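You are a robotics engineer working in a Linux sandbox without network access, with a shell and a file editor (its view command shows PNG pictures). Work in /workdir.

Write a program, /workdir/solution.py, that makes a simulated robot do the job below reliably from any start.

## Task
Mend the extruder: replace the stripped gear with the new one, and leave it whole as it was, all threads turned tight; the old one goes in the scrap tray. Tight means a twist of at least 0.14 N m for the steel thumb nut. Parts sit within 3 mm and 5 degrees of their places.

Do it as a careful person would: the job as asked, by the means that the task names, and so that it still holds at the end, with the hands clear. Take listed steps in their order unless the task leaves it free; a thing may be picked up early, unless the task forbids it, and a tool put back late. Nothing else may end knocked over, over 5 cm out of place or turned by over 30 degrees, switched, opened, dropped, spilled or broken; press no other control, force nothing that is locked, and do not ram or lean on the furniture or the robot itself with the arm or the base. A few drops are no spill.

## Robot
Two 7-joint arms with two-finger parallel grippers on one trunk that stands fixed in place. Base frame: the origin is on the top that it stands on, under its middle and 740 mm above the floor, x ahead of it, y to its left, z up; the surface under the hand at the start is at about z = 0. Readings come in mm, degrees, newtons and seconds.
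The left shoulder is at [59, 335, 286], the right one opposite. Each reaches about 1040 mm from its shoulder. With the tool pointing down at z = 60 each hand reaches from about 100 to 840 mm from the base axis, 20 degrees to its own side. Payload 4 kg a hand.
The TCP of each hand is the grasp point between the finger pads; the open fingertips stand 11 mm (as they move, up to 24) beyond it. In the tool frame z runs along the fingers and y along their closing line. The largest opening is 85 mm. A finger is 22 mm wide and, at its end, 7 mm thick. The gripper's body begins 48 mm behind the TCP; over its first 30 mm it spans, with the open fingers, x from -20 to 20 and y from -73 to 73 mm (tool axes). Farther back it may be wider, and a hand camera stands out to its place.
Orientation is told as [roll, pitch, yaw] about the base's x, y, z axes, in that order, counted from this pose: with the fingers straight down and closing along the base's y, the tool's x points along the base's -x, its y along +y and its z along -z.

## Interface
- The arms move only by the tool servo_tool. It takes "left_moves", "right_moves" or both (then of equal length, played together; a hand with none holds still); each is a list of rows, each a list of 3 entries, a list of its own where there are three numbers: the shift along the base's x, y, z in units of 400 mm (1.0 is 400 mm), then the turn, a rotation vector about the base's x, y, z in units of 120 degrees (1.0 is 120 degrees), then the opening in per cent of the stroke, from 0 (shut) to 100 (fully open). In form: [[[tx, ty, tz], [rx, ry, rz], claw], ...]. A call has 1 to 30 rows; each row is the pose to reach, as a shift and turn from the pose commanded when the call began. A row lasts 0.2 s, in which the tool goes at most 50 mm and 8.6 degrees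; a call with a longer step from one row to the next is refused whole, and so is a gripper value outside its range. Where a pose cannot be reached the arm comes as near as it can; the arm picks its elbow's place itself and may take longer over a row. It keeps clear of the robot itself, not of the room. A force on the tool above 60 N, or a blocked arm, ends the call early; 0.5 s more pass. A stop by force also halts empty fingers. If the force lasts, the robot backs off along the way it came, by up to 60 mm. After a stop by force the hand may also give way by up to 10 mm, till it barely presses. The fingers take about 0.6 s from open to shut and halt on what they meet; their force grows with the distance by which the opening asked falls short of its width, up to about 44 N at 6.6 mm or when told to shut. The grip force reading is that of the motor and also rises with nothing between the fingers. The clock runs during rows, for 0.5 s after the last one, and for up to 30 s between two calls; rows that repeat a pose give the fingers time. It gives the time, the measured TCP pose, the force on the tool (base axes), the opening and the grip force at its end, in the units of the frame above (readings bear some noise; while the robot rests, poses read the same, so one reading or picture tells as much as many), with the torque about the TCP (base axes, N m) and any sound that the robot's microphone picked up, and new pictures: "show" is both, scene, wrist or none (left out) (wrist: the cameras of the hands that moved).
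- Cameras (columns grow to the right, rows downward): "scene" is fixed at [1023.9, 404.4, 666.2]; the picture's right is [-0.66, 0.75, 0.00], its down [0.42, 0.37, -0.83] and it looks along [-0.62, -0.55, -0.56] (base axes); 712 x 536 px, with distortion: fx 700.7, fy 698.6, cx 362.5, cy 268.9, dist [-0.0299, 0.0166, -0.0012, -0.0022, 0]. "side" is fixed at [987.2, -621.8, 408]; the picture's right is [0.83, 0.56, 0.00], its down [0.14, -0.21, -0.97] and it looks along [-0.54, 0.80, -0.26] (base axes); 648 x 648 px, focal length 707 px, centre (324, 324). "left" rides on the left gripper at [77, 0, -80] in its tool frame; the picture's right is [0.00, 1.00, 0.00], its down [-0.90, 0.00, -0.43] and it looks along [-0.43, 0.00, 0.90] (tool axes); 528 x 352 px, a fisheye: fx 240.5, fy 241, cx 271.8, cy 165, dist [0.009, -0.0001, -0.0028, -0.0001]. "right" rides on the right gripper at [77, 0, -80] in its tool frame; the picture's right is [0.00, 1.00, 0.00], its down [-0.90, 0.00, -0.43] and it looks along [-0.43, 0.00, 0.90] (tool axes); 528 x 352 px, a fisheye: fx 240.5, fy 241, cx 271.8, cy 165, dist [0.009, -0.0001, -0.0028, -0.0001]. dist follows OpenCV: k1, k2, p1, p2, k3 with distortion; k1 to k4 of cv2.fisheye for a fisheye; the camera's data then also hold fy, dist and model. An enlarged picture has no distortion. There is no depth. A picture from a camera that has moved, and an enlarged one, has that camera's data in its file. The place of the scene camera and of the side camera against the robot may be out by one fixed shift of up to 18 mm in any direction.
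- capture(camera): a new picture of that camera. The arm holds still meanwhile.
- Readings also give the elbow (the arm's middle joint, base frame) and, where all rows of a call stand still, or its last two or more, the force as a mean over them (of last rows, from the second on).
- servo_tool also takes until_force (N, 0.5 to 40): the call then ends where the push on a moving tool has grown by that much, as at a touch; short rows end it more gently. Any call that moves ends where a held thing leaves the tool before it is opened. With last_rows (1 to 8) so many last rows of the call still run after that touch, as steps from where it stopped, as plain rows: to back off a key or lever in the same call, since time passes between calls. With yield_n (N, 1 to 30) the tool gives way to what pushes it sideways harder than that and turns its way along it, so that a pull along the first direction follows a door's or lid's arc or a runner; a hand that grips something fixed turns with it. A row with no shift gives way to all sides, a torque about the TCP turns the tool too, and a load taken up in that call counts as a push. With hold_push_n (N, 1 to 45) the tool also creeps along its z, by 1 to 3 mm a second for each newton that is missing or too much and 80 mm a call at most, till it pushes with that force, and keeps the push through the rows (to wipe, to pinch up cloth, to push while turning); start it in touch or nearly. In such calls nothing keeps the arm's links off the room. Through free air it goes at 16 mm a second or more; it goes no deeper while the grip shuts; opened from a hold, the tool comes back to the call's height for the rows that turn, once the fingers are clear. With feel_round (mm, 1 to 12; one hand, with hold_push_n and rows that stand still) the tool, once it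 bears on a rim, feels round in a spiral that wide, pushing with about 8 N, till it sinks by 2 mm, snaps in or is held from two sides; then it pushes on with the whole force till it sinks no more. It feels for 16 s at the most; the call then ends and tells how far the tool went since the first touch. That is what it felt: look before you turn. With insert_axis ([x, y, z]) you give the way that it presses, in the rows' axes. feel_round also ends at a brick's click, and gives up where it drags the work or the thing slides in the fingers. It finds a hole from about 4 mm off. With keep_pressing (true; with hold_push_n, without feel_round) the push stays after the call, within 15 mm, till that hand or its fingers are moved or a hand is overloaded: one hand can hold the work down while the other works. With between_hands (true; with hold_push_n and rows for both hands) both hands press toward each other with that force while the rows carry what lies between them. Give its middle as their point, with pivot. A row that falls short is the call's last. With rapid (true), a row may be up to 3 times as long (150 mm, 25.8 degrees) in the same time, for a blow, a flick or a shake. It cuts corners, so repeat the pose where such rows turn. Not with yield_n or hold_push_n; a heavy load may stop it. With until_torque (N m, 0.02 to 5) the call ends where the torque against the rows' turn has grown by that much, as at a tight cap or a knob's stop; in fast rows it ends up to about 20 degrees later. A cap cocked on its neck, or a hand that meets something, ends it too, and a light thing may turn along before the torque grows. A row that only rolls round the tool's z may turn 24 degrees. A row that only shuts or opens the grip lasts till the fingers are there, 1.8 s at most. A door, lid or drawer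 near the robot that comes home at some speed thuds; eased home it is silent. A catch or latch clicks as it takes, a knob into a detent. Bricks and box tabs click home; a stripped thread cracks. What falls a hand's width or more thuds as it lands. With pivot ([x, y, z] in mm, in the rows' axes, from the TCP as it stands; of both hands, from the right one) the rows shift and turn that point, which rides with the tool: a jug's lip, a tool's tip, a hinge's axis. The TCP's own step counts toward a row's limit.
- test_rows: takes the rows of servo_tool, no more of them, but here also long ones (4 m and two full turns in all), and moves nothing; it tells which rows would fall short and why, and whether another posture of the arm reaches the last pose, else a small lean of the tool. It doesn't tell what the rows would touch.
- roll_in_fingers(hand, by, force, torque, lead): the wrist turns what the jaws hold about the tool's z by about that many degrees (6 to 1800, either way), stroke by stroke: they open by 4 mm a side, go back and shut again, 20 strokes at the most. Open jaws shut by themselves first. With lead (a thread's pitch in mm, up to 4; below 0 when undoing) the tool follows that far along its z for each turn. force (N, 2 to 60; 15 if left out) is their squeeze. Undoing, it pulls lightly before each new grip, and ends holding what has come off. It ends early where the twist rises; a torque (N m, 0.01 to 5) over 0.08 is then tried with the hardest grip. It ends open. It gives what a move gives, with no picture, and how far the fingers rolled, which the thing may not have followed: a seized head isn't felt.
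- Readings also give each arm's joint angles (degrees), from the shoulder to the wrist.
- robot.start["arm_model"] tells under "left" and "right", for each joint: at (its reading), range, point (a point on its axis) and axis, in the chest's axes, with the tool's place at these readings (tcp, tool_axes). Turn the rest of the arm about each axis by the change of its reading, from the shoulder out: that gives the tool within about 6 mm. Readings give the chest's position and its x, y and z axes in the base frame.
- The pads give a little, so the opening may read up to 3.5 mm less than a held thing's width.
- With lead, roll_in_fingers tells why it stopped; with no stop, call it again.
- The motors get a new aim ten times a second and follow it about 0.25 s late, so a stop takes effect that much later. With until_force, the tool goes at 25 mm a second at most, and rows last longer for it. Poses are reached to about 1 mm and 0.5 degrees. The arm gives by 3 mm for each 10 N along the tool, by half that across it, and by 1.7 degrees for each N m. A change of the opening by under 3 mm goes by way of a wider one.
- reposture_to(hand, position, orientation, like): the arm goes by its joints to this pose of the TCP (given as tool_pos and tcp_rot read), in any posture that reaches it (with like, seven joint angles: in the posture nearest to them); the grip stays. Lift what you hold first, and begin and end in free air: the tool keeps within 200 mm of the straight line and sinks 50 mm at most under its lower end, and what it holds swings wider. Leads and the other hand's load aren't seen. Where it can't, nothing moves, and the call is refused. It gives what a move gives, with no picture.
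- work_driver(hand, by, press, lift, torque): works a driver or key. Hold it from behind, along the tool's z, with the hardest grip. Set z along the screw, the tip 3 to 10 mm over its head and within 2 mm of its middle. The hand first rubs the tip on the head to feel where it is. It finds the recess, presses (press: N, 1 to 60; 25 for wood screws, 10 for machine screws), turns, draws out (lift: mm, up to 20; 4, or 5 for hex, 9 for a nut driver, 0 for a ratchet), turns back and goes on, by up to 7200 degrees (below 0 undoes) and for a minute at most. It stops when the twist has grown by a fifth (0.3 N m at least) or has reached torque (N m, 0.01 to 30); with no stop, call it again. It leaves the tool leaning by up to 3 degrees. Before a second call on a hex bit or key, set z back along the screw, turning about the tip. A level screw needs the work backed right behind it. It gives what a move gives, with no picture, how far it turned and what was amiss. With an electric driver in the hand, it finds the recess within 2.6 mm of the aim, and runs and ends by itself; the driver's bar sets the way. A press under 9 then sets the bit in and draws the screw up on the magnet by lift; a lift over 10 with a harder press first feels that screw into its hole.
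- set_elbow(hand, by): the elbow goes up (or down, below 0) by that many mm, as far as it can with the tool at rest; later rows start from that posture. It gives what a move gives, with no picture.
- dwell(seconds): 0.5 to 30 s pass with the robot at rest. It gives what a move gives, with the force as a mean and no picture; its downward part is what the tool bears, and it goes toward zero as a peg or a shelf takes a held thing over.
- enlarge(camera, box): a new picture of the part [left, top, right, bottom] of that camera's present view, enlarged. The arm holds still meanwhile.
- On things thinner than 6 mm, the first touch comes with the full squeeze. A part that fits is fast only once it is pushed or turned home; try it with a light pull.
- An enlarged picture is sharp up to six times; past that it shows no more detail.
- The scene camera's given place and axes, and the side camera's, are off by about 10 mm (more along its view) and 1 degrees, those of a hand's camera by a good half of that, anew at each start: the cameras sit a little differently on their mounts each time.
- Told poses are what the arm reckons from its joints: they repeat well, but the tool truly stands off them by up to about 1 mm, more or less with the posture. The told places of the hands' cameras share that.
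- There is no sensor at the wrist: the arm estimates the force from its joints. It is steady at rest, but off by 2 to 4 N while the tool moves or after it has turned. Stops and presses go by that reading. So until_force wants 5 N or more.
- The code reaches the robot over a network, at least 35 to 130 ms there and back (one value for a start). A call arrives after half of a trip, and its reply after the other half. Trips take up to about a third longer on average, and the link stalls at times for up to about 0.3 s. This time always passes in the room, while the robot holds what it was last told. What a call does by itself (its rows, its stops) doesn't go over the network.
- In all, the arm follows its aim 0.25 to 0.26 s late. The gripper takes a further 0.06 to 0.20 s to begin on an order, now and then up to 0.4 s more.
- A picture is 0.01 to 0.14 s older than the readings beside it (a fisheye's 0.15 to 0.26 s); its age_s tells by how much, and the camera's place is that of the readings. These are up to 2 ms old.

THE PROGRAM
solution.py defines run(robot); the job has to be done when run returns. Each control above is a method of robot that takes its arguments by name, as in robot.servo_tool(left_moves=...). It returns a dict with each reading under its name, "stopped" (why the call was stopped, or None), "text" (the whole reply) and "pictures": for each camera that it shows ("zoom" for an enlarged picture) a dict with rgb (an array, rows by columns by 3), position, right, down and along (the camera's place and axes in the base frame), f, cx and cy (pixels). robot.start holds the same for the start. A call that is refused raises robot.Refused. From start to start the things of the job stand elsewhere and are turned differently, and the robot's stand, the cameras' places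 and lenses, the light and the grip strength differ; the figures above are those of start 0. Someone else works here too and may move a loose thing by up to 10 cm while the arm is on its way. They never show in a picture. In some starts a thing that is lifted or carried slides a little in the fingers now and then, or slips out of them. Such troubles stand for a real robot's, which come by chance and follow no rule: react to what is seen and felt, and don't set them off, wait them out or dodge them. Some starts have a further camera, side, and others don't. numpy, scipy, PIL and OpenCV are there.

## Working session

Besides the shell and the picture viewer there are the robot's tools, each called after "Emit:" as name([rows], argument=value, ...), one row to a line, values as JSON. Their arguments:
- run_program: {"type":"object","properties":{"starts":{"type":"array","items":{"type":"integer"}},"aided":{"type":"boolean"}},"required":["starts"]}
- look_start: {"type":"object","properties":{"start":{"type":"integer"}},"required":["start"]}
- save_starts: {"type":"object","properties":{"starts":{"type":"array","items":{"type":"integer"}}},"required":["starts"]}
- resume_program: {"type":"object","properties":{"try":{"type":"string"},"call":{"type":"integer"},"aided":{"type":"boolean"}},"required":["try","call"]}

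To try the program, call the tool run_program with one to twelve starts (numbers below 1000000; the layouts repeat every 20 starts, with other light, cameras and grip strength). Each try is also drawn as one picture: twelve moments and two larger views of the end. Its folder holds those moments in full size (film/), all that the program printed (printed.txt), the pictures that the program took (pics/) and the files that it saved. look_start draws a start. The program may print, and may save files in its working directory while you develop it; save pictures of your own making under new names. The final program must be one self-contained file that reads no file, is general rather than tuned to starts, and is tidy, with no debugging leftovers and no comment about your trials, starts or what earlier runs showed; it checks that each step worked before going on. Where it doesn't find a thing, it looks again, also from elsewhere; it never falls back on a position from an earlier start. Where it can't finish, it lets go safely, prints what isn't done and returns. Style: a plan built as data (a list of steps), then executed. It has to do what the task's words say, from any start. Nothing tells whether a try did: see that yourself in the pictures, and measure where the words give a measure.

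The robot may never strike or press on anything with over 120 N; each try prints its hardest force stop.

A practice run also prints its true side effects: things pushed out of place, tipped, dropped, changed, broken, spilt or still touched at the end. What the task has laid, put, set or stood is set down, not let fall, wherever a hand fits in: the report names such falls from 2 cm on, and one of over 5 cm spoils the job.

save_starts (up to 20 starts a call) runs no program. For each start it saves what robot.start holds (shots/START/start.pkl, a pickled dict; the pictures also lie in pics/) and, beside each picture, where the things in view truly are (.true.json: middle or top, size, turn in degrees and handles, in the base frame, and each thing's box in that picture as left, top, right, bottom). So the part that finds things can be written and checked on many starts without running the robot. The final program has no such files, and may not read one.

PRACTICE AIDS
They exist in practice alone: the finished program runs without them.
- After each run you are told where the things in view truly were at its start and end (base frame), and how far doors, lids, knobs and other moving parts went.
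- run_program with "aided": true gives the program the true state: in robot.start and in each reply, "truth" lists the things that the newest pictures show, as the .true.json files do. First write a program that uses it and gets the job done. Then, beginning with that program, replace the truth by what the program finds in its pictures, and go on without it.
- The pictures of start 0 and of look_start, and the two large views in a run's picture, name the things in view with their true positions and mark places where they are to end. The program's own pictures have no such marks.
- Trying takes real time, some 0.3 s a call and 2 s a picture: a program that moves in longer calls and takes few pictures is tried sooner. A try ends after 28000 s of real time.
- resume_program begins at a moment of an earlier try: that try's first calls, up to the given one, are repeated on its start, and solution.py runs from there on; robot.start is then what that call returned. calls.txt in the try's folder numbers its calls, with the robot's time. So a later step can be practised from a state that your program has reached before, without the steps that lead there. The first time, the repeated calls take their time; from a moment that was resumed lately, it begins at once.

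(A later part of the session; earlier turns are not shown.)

```bash
cd /workdir && ls && wc -l src/*.py && cat build.py
```

```text
base.py
build.py
dv.py
e.py
ed.py
ev.sh
lg.sh
lst.py
mock.py
mont.py
mounts.pkl
mv.sh
pics
reg.py
runs
shots
solution.py
src
src_v1
src_v2
start0
sv.py
t1.py
t10.py
t11.py
t12.py
t13.py
t14.py
t15.py
t16.py
t17.py
t18.py
t19.py
t2.py
t20.py
t21.py
t3.py
t4.py
t5.py
t6.py
t7.py
t8.py
t9.py
v0.py
viz.py
x1.py
x2.py
x3.py
   88 src/a_head.py
  208 src/b_models.py
  251 src/c_vision.py
  138 src/d_arm.py
  504 src/e_bench.py
  287 src/f_job.py
   72 src/z_dev.py
 1548 total
import sys
# usage: build.py final | dev [until] [resume state]
src=''.join(open(f'/workdir/src/{f}.py').read() for f in ('a_head','b_models','c_vision','d_arm','e_bench','f_job'))
if sys.argv[1]!='final':
    until=int(sys.argv[2]) if len(sys.argv)>2 else 99
    src+='\nUNTIL=%d\nRESUME=%r\n'%(until,sys.argv[3] if len(sys.argv)>3 and sys.argv[3]!='-' else None)+open('/workdir/src/z_dev.py').read()
    if len(sys.argv)>4: src+=open(sys.argv[4]).read()
compile(src,'s','exec');open('/workdir/solution.py','w').write(src);print(len(src.split('\n')),'lines')
```

```bash
cd /workdir && cat src/a_head.py src/b_models.py src/c_vision.py
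```

```text
"""Mend the extruder: take it apart, swap the stripped gear for the new one, and build it up again.

One hand does the work. Its camera is first calibrated on the label of the cover. Parts are then
measured by fitting edge models to enlarged pictures: before each grip, in the fingers, and after
each step. Lengths are in mm, angles in degrees, and poses are 4 x 4 matrices in the base frame.
"""
import contextlib
import itertools
from dataclasses import dataclass, replace

import cv2
import numpy as np
from scipy.optimize import least_squares
from scipy.spatial.transform import Rotation


# ---------------------------------------------------------------- geometry

def turn(vector):
    return Rotation.from_rotvec(vector, degrees=True).as_matrix()


def turn_vector(matrix):
    return Rotation.from_matrix(matrix[:3, :3]).as_rotvec(degrees=True)


def pose(place=(0, 0, 0), yaw=0.0, axes=None):
    result = np.eye(4)
    result[:3, :3] = turn([0, 0, yaw]) if axes is None else axes
    result[:3, 3] = place
    return result


def apply(frame, points):
    return np.asarray(points, float) @ frame[:3, :3].T + frame[:3, 3]


def inverse(frame):
    return np.linalg.inv(frame)


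def shifted(frame, shift):
    return pose(shift) @ frame


def at_height(frame, z):
    return shifted(frame, [0, 0, z - frame[2, 3]])


def yaw_of(frame):
    return np.degrees(np.arctan2(-frame[0, 1], frame[1, 1]))


def tilt_of(frame):
    return np.degrees(np.arccos(np.clip(frame[2, 2], -1, 1)))


def wrap(angle, period=360.0):
    return (angle + period / 2) % period - period / 2


def apart(a, b):
    """Level distance between two poses."""
    return np.linalg.norm(a[:2, 3] - b[:2, 3])


def unit(vectors):
    return vectors / (np.linalg.norm(vectors, axis=-1, keepdims=True) + 1e-9)


def span(reach, step):
    count = int(round(reach / step))
    return np.arange(-count, count + 1) * float(step)


def grid(x=(0,), y=(0,), z=(0,), rx=(0,), ry=(0,), rz=(0,)):
    return np.stack(np.meshgrid(x, y, z, rx, ry, rz, indexing="ij"), -1).reshape(-1, 6).astype(float)


def varied(frame, changes, pivot):
    """The pose shifted and turned by each row of changes, in the axes of pivot and about its origin."""
    changes = np.asarray(changes, float)
    steps = np.tile(np.eye(4), changes.shape[:-1] + (1, 1))
    steps[..., :3, :3] = turn(changes[..., 3:])
    steps[..., :3, 3] = changes[..., :3]
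    return pivot @ steps @ (inverse(pivot) @ frame)


# ---------------------------------------------------------------- shapes

@dataclass
class Prism:
    """An upright prism on a rectangle with round corners. Without height it is a mark or a hole's rim."""
    half_x: float
    half_y: float
    corner: float
    low: float
    high: float
    x: float = 0.0
    y: float = 0.0
    teeth: int = 0
    tooth: tuple = ()           # a tooth's corners: share of the pitch, and height over the outline
    sides: bool = False
    weight: float = 1.0
    frame: np.ndarray = None    # its pose, if it is not upright

    def distance(self, points):
        """Signed distance of points from the solid."""
        if self.frame is not None:
            points = apply(inverse(self.frame), points)
        dx = np.abs(points[..., 0] - self.x) - self.half_x + self.corner
        dy = np.abs(points[..., 1] - self.y) - self.half_y + self.corner
        level = np.hypot(np.maximum(dx, 0), np.maximum(dy, 0)) + np.minimum(np.maximum(dx, dy), 0) - self.corner
        upright = np.maximum(self.low - points[..., 2], points[..., 2] - self.high)
        return np.hypot(np.maximum(level, 0), np.maximum(upright, 0)) + np.minimum(np.maximum(level, upright), 0)

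    def placed(self, points, tangents):
        frame = np.eye(4) if self.frame is None else self.frame
        return apply(frame, points), tangents @ frame[:3, :3].T

    def outline(self, z, fine=True):
        """Evenly spaced points round the outline at a height, and their tangents."""
        if self.teeth and fine:
            phase, height = np.transpose(self.tooth)
            radius = np.tile(self.half_x + height, self.teeth)
            angle = (np.arange(self.teeth)[:, None] + phase).ravel() * 2 * np.pi / self.teeth
            corners = np.c_[radius * np.cos(angle), radius * np.sin(angle)]
        else:
            angle = np.radians((np.arange(4)[:, None] * 90 + np.linspace(0.01, 89.99, 24)).ravel())
            rays = np.c_[np.cos(angle), np.sin(angle)]
            ring = rays * self.corner + np.sign(rays) * [self.half_x - self.corner, self.half_y - self.corner]
            ring = np.vstack([ring, ring[:1]])
            along = np.r_[0, np.cumsum(np.linalg.norm(np.diff(ring, axis=0), axis=1))]
            stops = np.linspace(0, along[-1], int(20 + along[-1] / 3), endpoint=False)
            stops = (stops[:, None] + [0.0, 0.1]).ravel()
            corners = np.c_[np.interp(stops, along, ring[:, 0]), np.interp(stops, along, ring[:, 1])]
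        corners = np.c_[corners + [self.x, self.y], np.full(len(corners), z)]
        following = np.roll(corners, -1, axis=0)
        every = 1 if self.teeth and fine else 2
        return self.placed(((corners + following) / 2)[::every], unit(following - corners)[::every])

    def edges(self, eye, fine):
        """The upper rim, or both rims if it is not upright, and, if asked for, the side lines of a round prism."""
        lines = [self.outline(self.high, fine)]
        if self.frame is not None:
            lines.append(self.outline(self.low, fine))
            eye = apply(inverse(self.frame), eye)
        if self.sides:
            across = unit(np.array([eye[1] - self.y, self.x - eye[0], 0])) * self.half_x
            axis = np.array([[self.x, self.y, z] for z in np.arange(self.high - 1.5, self.low, -1.5)])
            lines += [self.placed(axis + side, np.tile([0, 0, 1.0], (len(axis), 1))) for side in (across, -across)]
        return [np.vstack(column) for column in zip(*lines)]


def disc(radius, low, high, x=0.0, y=0.0, **options):
    return Prism(radius, radius, radius, low, high, x, y, **options)


def moved(shape, x, y):
    return [replace(prism, x=prism.x + x, y=prism.y + y) for prism in shape]


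def hull(shape):
    return np.vstack([prism.outline(z, False)[0] for prism in shape for z in (prism.low, prism.high)])


def top_of(shape):
    return max(prism.high if prism.frame is None else hull([prism])[:, 2].max() for prism in shape)


def tipped(shape, vector, middle):
    """A shape turned about a point of its axis, which comes over the origin, and set on the ground."""
    frame = pose(axes=turn(vector)) @ pose([0, 0, -middle])
    frame = shifted(frame, [0, 0, -apply(frame, hull(shape))[:, 2].min()])
    return [replace(prism, frame=frame) for prism in shape]


def clearance(points, solids):
    """The least distance of points from any of the (shape, pose) pairs."""
    local = [(shape, apply(inverse(frame), points)) for shape, frame in solids]
    return min((prism.distance(near).min() for shape, near in local for prism in shape), default=np.inf)


BOARD_Z = 9.0
TRAY_FLOOR = 4.0
PLATE_Z = 55.0
GEAR_Z = 56.7
COVER_Z = 77.0
NUT_Z = 86.0
THREAD_START_Z = 91.0
PIN_TOP = 73.8
STUD_TOP = 93.0
PITCH = 0.8
PIN = (0.0, 12.0)
STUDS = ((14.0, -39.0), (-14.0, 39.0))

# Edges as the camera sees them. A part's origin is the middle of its foot; the motor's lies on the table.
GEAR_TEETH = dict(teeth=40, tooth=((-0.36, -1.0), (-0.14, 0.8), (0.14, 0.8), (0.36, -1.0)))
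KNURL = dict(teeth=24, tooth=((0, 0.42), (0.25, 0), (0.5, -0.42), (0.75, 0)))
LABEL = [Prism(6.07, 22.07, 0.1, 9.2, 9.2, weight=1.5)]
COVER = [Prism(21, 47, 6, 0, 9)] + LABEL + [disc(3.25, 9, 9, x, y) for x, y in STUDS]
COVER_UNDERSIDE = COVER[:1] + [disc(3.2, 9, 9, -x, y) for x, y in STUDS]
HOUSING = ([Prism(26, 48, 5, 0, 22), disc(8.05, 22, 22, *PIN, weight=1.5)]
           + [disc(3.25, 22, 22, x, y) for x, y in STUDS])
HOUSING_UNDERSIDE = HOUSING[:1] + [Prism(19.4, 24.4, 1, 22, 22, y=7)] + [disc(3.15, 22, 22, -x, y) for x, y in STUDS]
GEAR = [disc(16.25, 0, 5, **GEAR_TEETH), disc(6.42, 5, 18.5), disc(2.38, 18.5, 18.5, weight=1.5)]
GEAR_SIDE = [disc(16.3, 0, 5, sides=True, weight=0.6), disc(6.5, 5, 18.5, sides=True), disc(2.33, 0, 0)]
NUT = [disc(10.2, 4, 13), disc(3.42, 13, 13, weight=2.0)]
NUT_UNDERSIDE = [disc(9.95, 0, 9, **KNURL), disc(5.75, 9, 13, weight=1.5), disc(2.82, 13, 13, weight=1.5)]
TRAY = [Prism(40, 50, 1, 22, 22), Prism(37, 47, 1, 22, 22)]
PIN_POST = [disc(2.05, 56.3, PIN_TOP - 1.5, sides=True), disc(1.15, PIN_TOP, PIN_TOP), disc(5.05, PLATE_Z, 56.3)]
STUD_POST = [disc(2.47, COVER_Z, STUD_TOP - 1, sides=True), disc(1.57, STUD_TOP, STUD_TOP, weight=1.5)]
MOTOR = ([Prism(29, 49, 5, 52, 54.2, weight=1.5)] + moved(PIN_POST, *PIN)
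         + [prism for stud in STUDS for prism in moved(STUD_POST, *stud)])

# Solids that the hand keeps clear of.
BOARD = Prism(140, 230, 1, -500, 500)
MOTOR_BODY = ([Prism(30, 50, 3, 50, PLATE_Z), Prism(28, 28, 1, 0, 50, y=-10), Prism(37, 37, 1, 0, 15, y=-10),
               disc(5.5, 0, 63, y=-10)] + [disc(2.5, 0, STUD_TOP, *stud) for stud in STUDS])
HOUSING_BODY = [Prism(26, 59, 5, 0, 22)]
NUT_BODY = [disc(11, 0, 13)]
TRAY_BODY = [wall for side in (-1, 1)
             for wall in (Prism(40, 2, 1, 0, 22, y=48 * side), Prism(2, 50, 1, 0, 22, x=38 * side))]
LEAFLET_X = -165.0
LEAFLET_BODY = [Prism(100, 260, 1, 0, z + 25, x=-260 - z / 2) for z in range(0, 200, 25)]


@dataclass(eq=False)
class Lie:
    """A way in which a part can rest."""
    shape: list
    body: list
    period: float = 0.0             # it looks the same after this turn; 0 if round
    width: float = 0.0              # across the grip
    grip_z: float = 0.0             # the fingertips' height over its foot
    righting: tuple = (0, 0, 0)     # a turn after which it settles upright

    def grip(self, yaw, pitch=0.0, offset=0.0):
        """The tool's pose on the part."""
        tips = pose([0, offset, self.grip_z + 11 * abs(np.sin(np.radians(pitch)))], yaw)
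        return tips @ pose(axes=turn([0, pitch, 0])) @ DOWN @ pose([0, 0, -fingertip(self.width)])

    def grips(self):
        """Lists of (yaw, pitch, offset) at which the hand may take the part, the best list first."""
        if self.righting[0]:
            return [[(90 * side, pitch * side, 0) for side in (-1, 1)] for pitch in (self.righting[0] / 2, 0, -18, 18)]
        pitches = (0, -8, 8, -16, 16, -24, 24, -32, 32)
        if self.period == 0:
            return [[(yaw, pitch, 0) for pitch in pitches for yaw in range(0, 360, 15)]]
        return [[(yaw, pitch, offset) for pitch in pitches for yaw in (-90, 90) for offset in offsets]
                for offsets in ((0,), (-18, 18), (-34, 34))]


FLIP = (0, 180, 0)


@dataclass(eq=False)
class Part:
    name: str
    lies: list                  # the first one is upright
    seat: tuple = None          # its place on the motor
    posts: tuple = ()           # the posts that it goes over
    post_top: float = STUD_TOP
    depth_error: float = 1.6    # how far out one view may be on its height
    lie: Lie = None             # how and
    frame: np.ndarray = None    # where it was last seen
    fallen: bool = False        # whether it may lie in any way

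    def __post_init__(self):
        self.lie = self.upright = self.lies[0]

    def top(self, frame=None):
        return apply(self.frame if frame is None else frame, [0, 0, top_of(self.lie.shape)])

    def is_a(self, shape):
        return self.upright.shape is shape


def list_parts():
    keeled_gear = tipped(GEAR_SIDE, [126, 0, 0], 2.5)
    gear = [Lie(GEAR, [disc(17, 0, 5), disc(6.5, 0, 18.5)], 0, 13, 6.8),
            Lie(keeled_gear, keeled_gear, 360, 33, 2, (-76, 0, 0))]
    nut = [Lie(NUT, NUT_BODY, 0, 22, 1.8), Lie(NUT_UNDERSIDE, NUT_BODY, 0, 11.5, 9.2, FLIP)]
    housing = [Lie(HOUSING, HOUSING_BODY, 360, 52, 4), Lie(HOUSING_UNDERSIDE, HOUSING_BODY, 360, 52, 4, FLIP)]
    cover = [Lie(COVER, COVER[:1], 180, 42, 1.6), Lie(COVER_UNDERSIDE, COVER[:1], 180, 42, 1.6, FLIP)]
    parts = [Part("motor", [Lie(MOTOR, MOTOR_BODY, 360)], (0, 0, 0), depth_error=9),
             Part("old gear", gear, (*PIN, GEAR_Z), (PIN,), PIN_TOP, depth_error=4),
             Part("new gear", gear, (*PIN, GEAR_Z), (PIN,), PIN_TOP, depth_error=4),
             Part("housing", housing, (0, 0, PLATE_Z), STUDS),
             Part("cover", cover, (0, 0, COVER_Z), STUDS),
             Part("first nut", nut, (*STUDS[0], NUT_Z), STUDS[:1], depth_error=9),
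             Part("second nut", nut, (*STUDS[1], NUT_Z), STUDS[1:], depth_error=9),
             Part("tray", [Lie(TRAY, TRAY_BODY, 180)], depth_error=4)]
    return {part.name: part for part in parts}


# ---------------------------------------------------------------- the hand's build

DOWN = pose(axes=np.diag([-1.0, 1.0, -1.0]))
TOLD_MOUNT = pose([77, 0, -80], axes=turn([0, -25.49, 0]) @ turn([0, 0, 90]))
STROKE = 85.0
WRIST = 309.5
ARM_LENGTH = 715.0
YAW_LOW, YAW_HIGH = -310.0, 25.0    # a hand's yaws are those of the right hand, and mirrored for the left one
WORK_YAW = -90.0


def fingertip(opening):
    """How far the fingertips stand beyond the TCP."""
    return float(np.interp(opening, [0, 22, 42, 52, 65, 75, 85], [24.2, 24.0, 22.6, 21.2, 18.4, 15.3, 11.0]))


def finger_shape(opening):
    """What hides things from the hand's camera."""
    tip = fingertip(opening)
    shape = [Prism(20, 73, 1, -110, tip - 47)]
    for side in (-1, 1):
        shape += [Prism(11.4, 3.8, 0.1, tip - 50, tip - 2, y=side * (opening / 2 + 3.4)),
                  Prism(9, 6.5, 0.1, tip - 50, tip - 6, y=side * (opening / 2 + 7)),
                  Prism(14, 16, 0.1, tip - 60, tip - 32, y=side * (opening / 2 + 16))]
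    return shape


def hand_points(opening):
    """Points on the fingers, the gripper's body and the camera, in the tool frame."""
    return hull(finger_shape(opening)[1:] + [Prism(20, 73, 1, -78, -48), Prism(40, 25, 1, -105, -62, x=60)])


# ---------------------------------------------------------------- seeing

def told_tool(picture):
    """The tool's pose as the data of a hand camera's picture tell it."""
    axes = Rotation.from_matrix(np.c_[picture["right"], picture["down"], picture["along"]]).as_matrix()
    return pose(picture["position"], axes=axes) @ inverse(TOLD_MOUNT)


def sample(image, pixels):
    return cv2.remap(image, np.ascontiguousarray(pixels, np.float32), None, cv2.INTER_LINEAR)


def doubled(tangents):
    """The doubled angle of the normals to 2-D tangents, as unit vectors."""
    x, y = tangents[..., 0], tangents[..., 1]
    size = x * x + y * y + 1e-12
    return np.stack([(y * y - x * x) / size, -2 * x * y / size], -1)


class View:
    """A picture without distortion, with the pose of its camera."""

    def __init__(self, picture, tool, mount=TOLD_MOUNT, fingers=()):
        self.rgb = np.asarray(picture["rgb"], np.float32)
        self.focal = float(picture["f"])
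        self.centre = np.array([picture["cx"] - 0.5, picture["cy"] - 0.5], np.float32)
        self.tool = tool
        self.camera = tool @ mount
        self.fingers = fingers
        self.fields = {}

    def pixels(self, local):
        return local[..., :2] / np.maximum(local[..., 2:], 1) * self.focal + self.centre

    def project(self, frame, points):
        return self.pixels(apply(inverse(self.camera) @ frame, points))

    def scale(self, frame):
        """Pixels to a millimetre at a pose."""
        return self.focal / max((inverse(self.camera) @ frame)[2, 3], 50.0)

    def reduced(self, factor):
        """The same view with pixels so many times as large."""
        size = int(len(self.rgb) / max(factor, 1))
        cx, cy = (self.centre + 0.5) * size / len(self.rgb)
        picture = dict(rgb=cv2.resize(self.rgb, (size, size), interpolation=cv2.INTER_AREA),
                       f=self.focal * size / len(self.rgb), cx=cx, cy=cy)
        return View(picture, self.tool, inverse(self.tool) @ self.camera, self.fingers)

    def field(self, blur):
        """Edge directions as doubled angles, with the edges' strength in units of the picture's grain."""
        level = max(0, int(round(2 * np.log2(blur))))
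        if level not in self.fields:
            blur = 2 ** (level / 2)
            smooth = cv2.GaussianBlur(self.rgb, (0, 0), blur)
            gx, gy = (cv2.Sobel(smooth, cv2.CV_32F, dx, 1 - dx, scale=blur / 8) for dx in (1, 0))
            tensor = np.dstack([(gx * gx - gy * gy).sum(2), 2 * (gx * gy).sum(2)])
            size = np.linalg.norm(tensor, axis=2, keepdims=True)
            grain = float(np.clip(8 * np.median(size), 8, 40))
            self.fields[level] = tensor / grain, tensor / (size + grain)
        return self.fields[level]

    def edges(self, shape, frame, fine=True, around=(), everywhere=False):
        """Points, tangents and weights of the shape's edges that can be seen from here."""
        eye = (inverse(frame) @ self.camera)[:3, 3]
        parts = [prism.edges(eye, fine) for prism in shape]
        points, tangents = (np.vstack(column) for column in zip(*parts))
        weights = np.concatenate([np.full(len(part[0]), prism.weight * (0.4 if prism.teeth and fine else 1))
                                  for prism, part in zip(shape, parts)])
        rays = points[:, None] + unit(eye - points)[:, None] * np.r_[0.6, 1.5:110:2][:, None]
        blockers = [(shape, rays)]
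        seen = weights > 0
        if not everywhere:
            blockers += [(solid, apply(inverse(place) @ frame, rays))
                         for solid, place in [(self.fingers, self.tool), *around]]
            pixels = self.project(frame, points)
            seen &= ((pixels > 3) & (pixels < np.array(self.rgb.shape[1::-1]) - 4)).all(1)
        for solid, local in blockers:
            for prism in solid:
                if prism.high > prism.low:
                    seen &= prism.distance(local).min(1) > -0.15
        return points[seen], tangents[seen], weights[seen]

    def match(self, edges, frames, blur, least=0.0):
        """How well the picture's edges run along the model's, from -1 to 1, for each of many poses."""
        points, tangents, weights = (np.float32(column) for column in edges)
        if len(points) < 8:
            return np.zeros(len(frames))
        directions = self.field(blur)[1]
        scores = []
        for chunk in np.array_split(np.float32(inverse(self.camera) @ frames), len(frames) // 2000 + 1):
            axes = chunk[:, :3, :3].transpose(0, 2, 1)
            local = points @ axes + chunk[:, None, :3, 3]
            pixels = self.pixels(local)
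            wanted = doubled(self.pixels(local + tangents @ axes) - pixels)
            scores.append(np.einsum("mnk,mnk->mn", sample(directions, pixels), wanted) @ weights)
        return np.concatenate(scores) / max(weights.sum(), least)

    def trace(self, edges, frame, reach):
        """For each model point, the picture's edge within reach across it: pixel, normal and trust."""
        points, tangents, weights = edges
        scale = self.scale(frame)
        pixels = self.project(frame, points)
        along = unit(self.project(frame, points + 0.1 * tangents) - pixels)
        normals = np.c_[along[:, 1], -along[:, 0]]
        width = max(reach * scale, 1.5)
        offsets = span(width + 1, 1)
        strength = self.field(max(1.0, 0.15 * scale, width / 6))[0]
        profile = sample(strength, pixels[:, None] + normals[:, None] * offsets[:, None])
        profile = np.sqrt(np.maximum((profile * doubled(along)[:, None]).sum(2), 0))
        before, middle, after = profile[:, :-2], profile[:, 1:-1], profile[:, 2:]
        merit = np.where((middle >= before) & (middle > after), middle / (middle + 3), 0)
        best = (merit * np.exp(-(offsets[1:-1] / width) ** 2)).argmax(1)
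        before, middle, after, merit = (a[np.arange(len(best)), best] for a in (before, middle, after, merit))
        between = np.clip(0.5 * (before - after) / np.minimum(before - 2 * middle + after, -1e-6), -0.5, 0.5)
        trust = weights * (merit > 0) * middle ** 2 / (middle ** 2 + 1)
        return pixels + normals * (offsets[best + 1] + between)[:, None], normals, trust

    def colours(self, frame, points):
        """Red, green and blue at some points."""
        return sample(self.rgb, self.project(frame, points)[None])[0].T


@dataclass
class Fit:
    frame: np.ndarray
    score: float
    lie: Lie = None


def refine(views, shape, start, freedom, reaches=(1.5, 0.8, 0.4, 0.3), pivot=None, fine=True, around=()):
    """Fit a pose to the edges near it. freedom tells how far each of its six values is likely to be out."""
    pivot = pose(apply(start, [0, 0, top_of(shape)])) if pivot is None else pivot
    freedom = np.asarray(freedom, float)
    free = np.flatnonzero(freedom)
    seen = [(view, view.edges(shape, start, fine, around)) for view in views]
    seen = [(view, edges) for view, edges in seen if len(edges[0]) >= 12]
    if not seen:
        return Fit(start, 0.0)
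    change = np.zeros(6)
    for reach in reaches:
        frames = varied(start, change + np.vstack([np.zeros(6), 0.01 * np.eye(6)[free]]), pivot)
        rows, trusts = [], []
        for view, edges in seen:
            found, normals, trust = view.trace(edges, frames[0], reach)
            rows.append(np.stack([((view.project(frame, edges[0]) - found) * normals).sum(1) for frame in frames], 1)
                        / view.scale(start))
            trusts.append(trust)
        rows, trust = np.vstack(rows), np.concatenate(trusts)
        errors, slopes = rows[:, 0], (rows[:, 1:] - rows[:, :1]) / 0.01
        prior = (0.3 / freedom[free]) ** 2
        step = np.zeros(len(free))
        for _ in range(6):
            weighted = slopes.T * (trust / (1 + ((errors + slopes @ step) / (0.4 * reach)) ** 2))
            step = -np.linalg.solve(weighted @ slopes + np.diag(prior), weighted @ errors + prior * change[free])
        change[free] += step
    frame = varied(start, change, pivot)
    least = 0.4 * views[0].edges(shape, frame, fine, everywhere=True)[2].sum()
    scores = [view.match(edges, frame[None], max(1.0, 0.2 * view.scale(frame)), least)[0] for view, edges in seen]
    return Fit(frame, float(np.mean(scores)))


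def best_poses(view, shape, start, changes, grain, count, pivot=None, **options):
    """The most promising distinct poses among changes to a pose, judged on edges blurred to grain."""
    pivot = pose(apply(start, [0, 0, top_of(shape)])) if pivot is None else pivot
    edges = view.edges(shape, start, **options)
    limit = int(np.clip(4e6 / len(changes), 50, 250))
    if len(edges[0]) > limit:
        keep = np.linspace(0, len(edges[0]) - 1, limit).astype(int)
        edges = [column[keep] for column in edges]
    frames = varied(start, changes, pivot)
    scores = view.match(edges, frames, max(1.0, 0.5 * grain * view.scale(start)))
    lever = np.r_[1, 1, 1, np.full(3, np.radians(shape[0].half_y))]
    fits = []
    while len(fits) < count and scores.max() > -1:
        best = scores.argmax()
        fits.append(Fit(frames[best], float(scores[best])))
        scores[np.linalg.norm((changes - changes[best]) * lever, axis=1) < 2.5 * grain] = -1
    return fits


def best_fit(fits):
    return max(fits, key=lambda fit: fit.score)


def locate(view, shape, start, changes, grain, freedom, pivot=None, count=4, **options):
    """Search the changes to a pose, then refine the most promising ones."""
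    fits = best_poses(view, shape, start, changes, grain, count, pivot, **options)
    reaches = (1.2 * grain, 0.7 * grain, min(0.5, 0.5 * grain), 0.3)
    axes = np.eye(3) if pivot is None else pivot[:3, :3]
    return best_fit([refine([view], shape, fit.frame, freedom, reaches,
                            pose(apply(fit.frame, [0, 0, top_of(shape)]), axes=axes), **options) for fit in fits])


def calibrate(views, labels, mount):
    """The camera's mount and the cover's pose that agree best with the label as each view shows it."""
    traces = []
    for view, label in zip(views, labels):
        edges = view.edges(LABEL, label)
        traces.append((edges[0], *view.trace(edges, label, 0.3)))

    def unpack(values):
        return (TOLD_MOUNT @ pose(values[:3], axes=turn(values[3:6])),
                pose([values[6], values[7], COVER_Z], values[8]))

    def errors(values):
        trial, cover = unpack(values)
        rows = [values[:3] / 6, values[3:6] / 0.5]
        for view, (points, found, normals, trust) in zip(views, traces):
            pixels = view.pixels(apply(inverse(view.tool @ trial) @ cover, points))
            rows.append(((pixels - found) * normals).sum(1) * np.sqrt(trust) / view.scale(cover) / 0.5)
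        return np.concatenate(rows)

    offset = inverse(TOLD_MOUNT) @ mount
    first = np.r_[offset[:3, 3], turn_vector(offset), labels[0][:2, 3], yaw_of(labels[0])]
    result = least_squares(errors, first, loss="soft_l1")
    return (*unpack(result.x), 0.5 * float(np.sqrt(np.mean(result.fun[6:] ** 2))))
```

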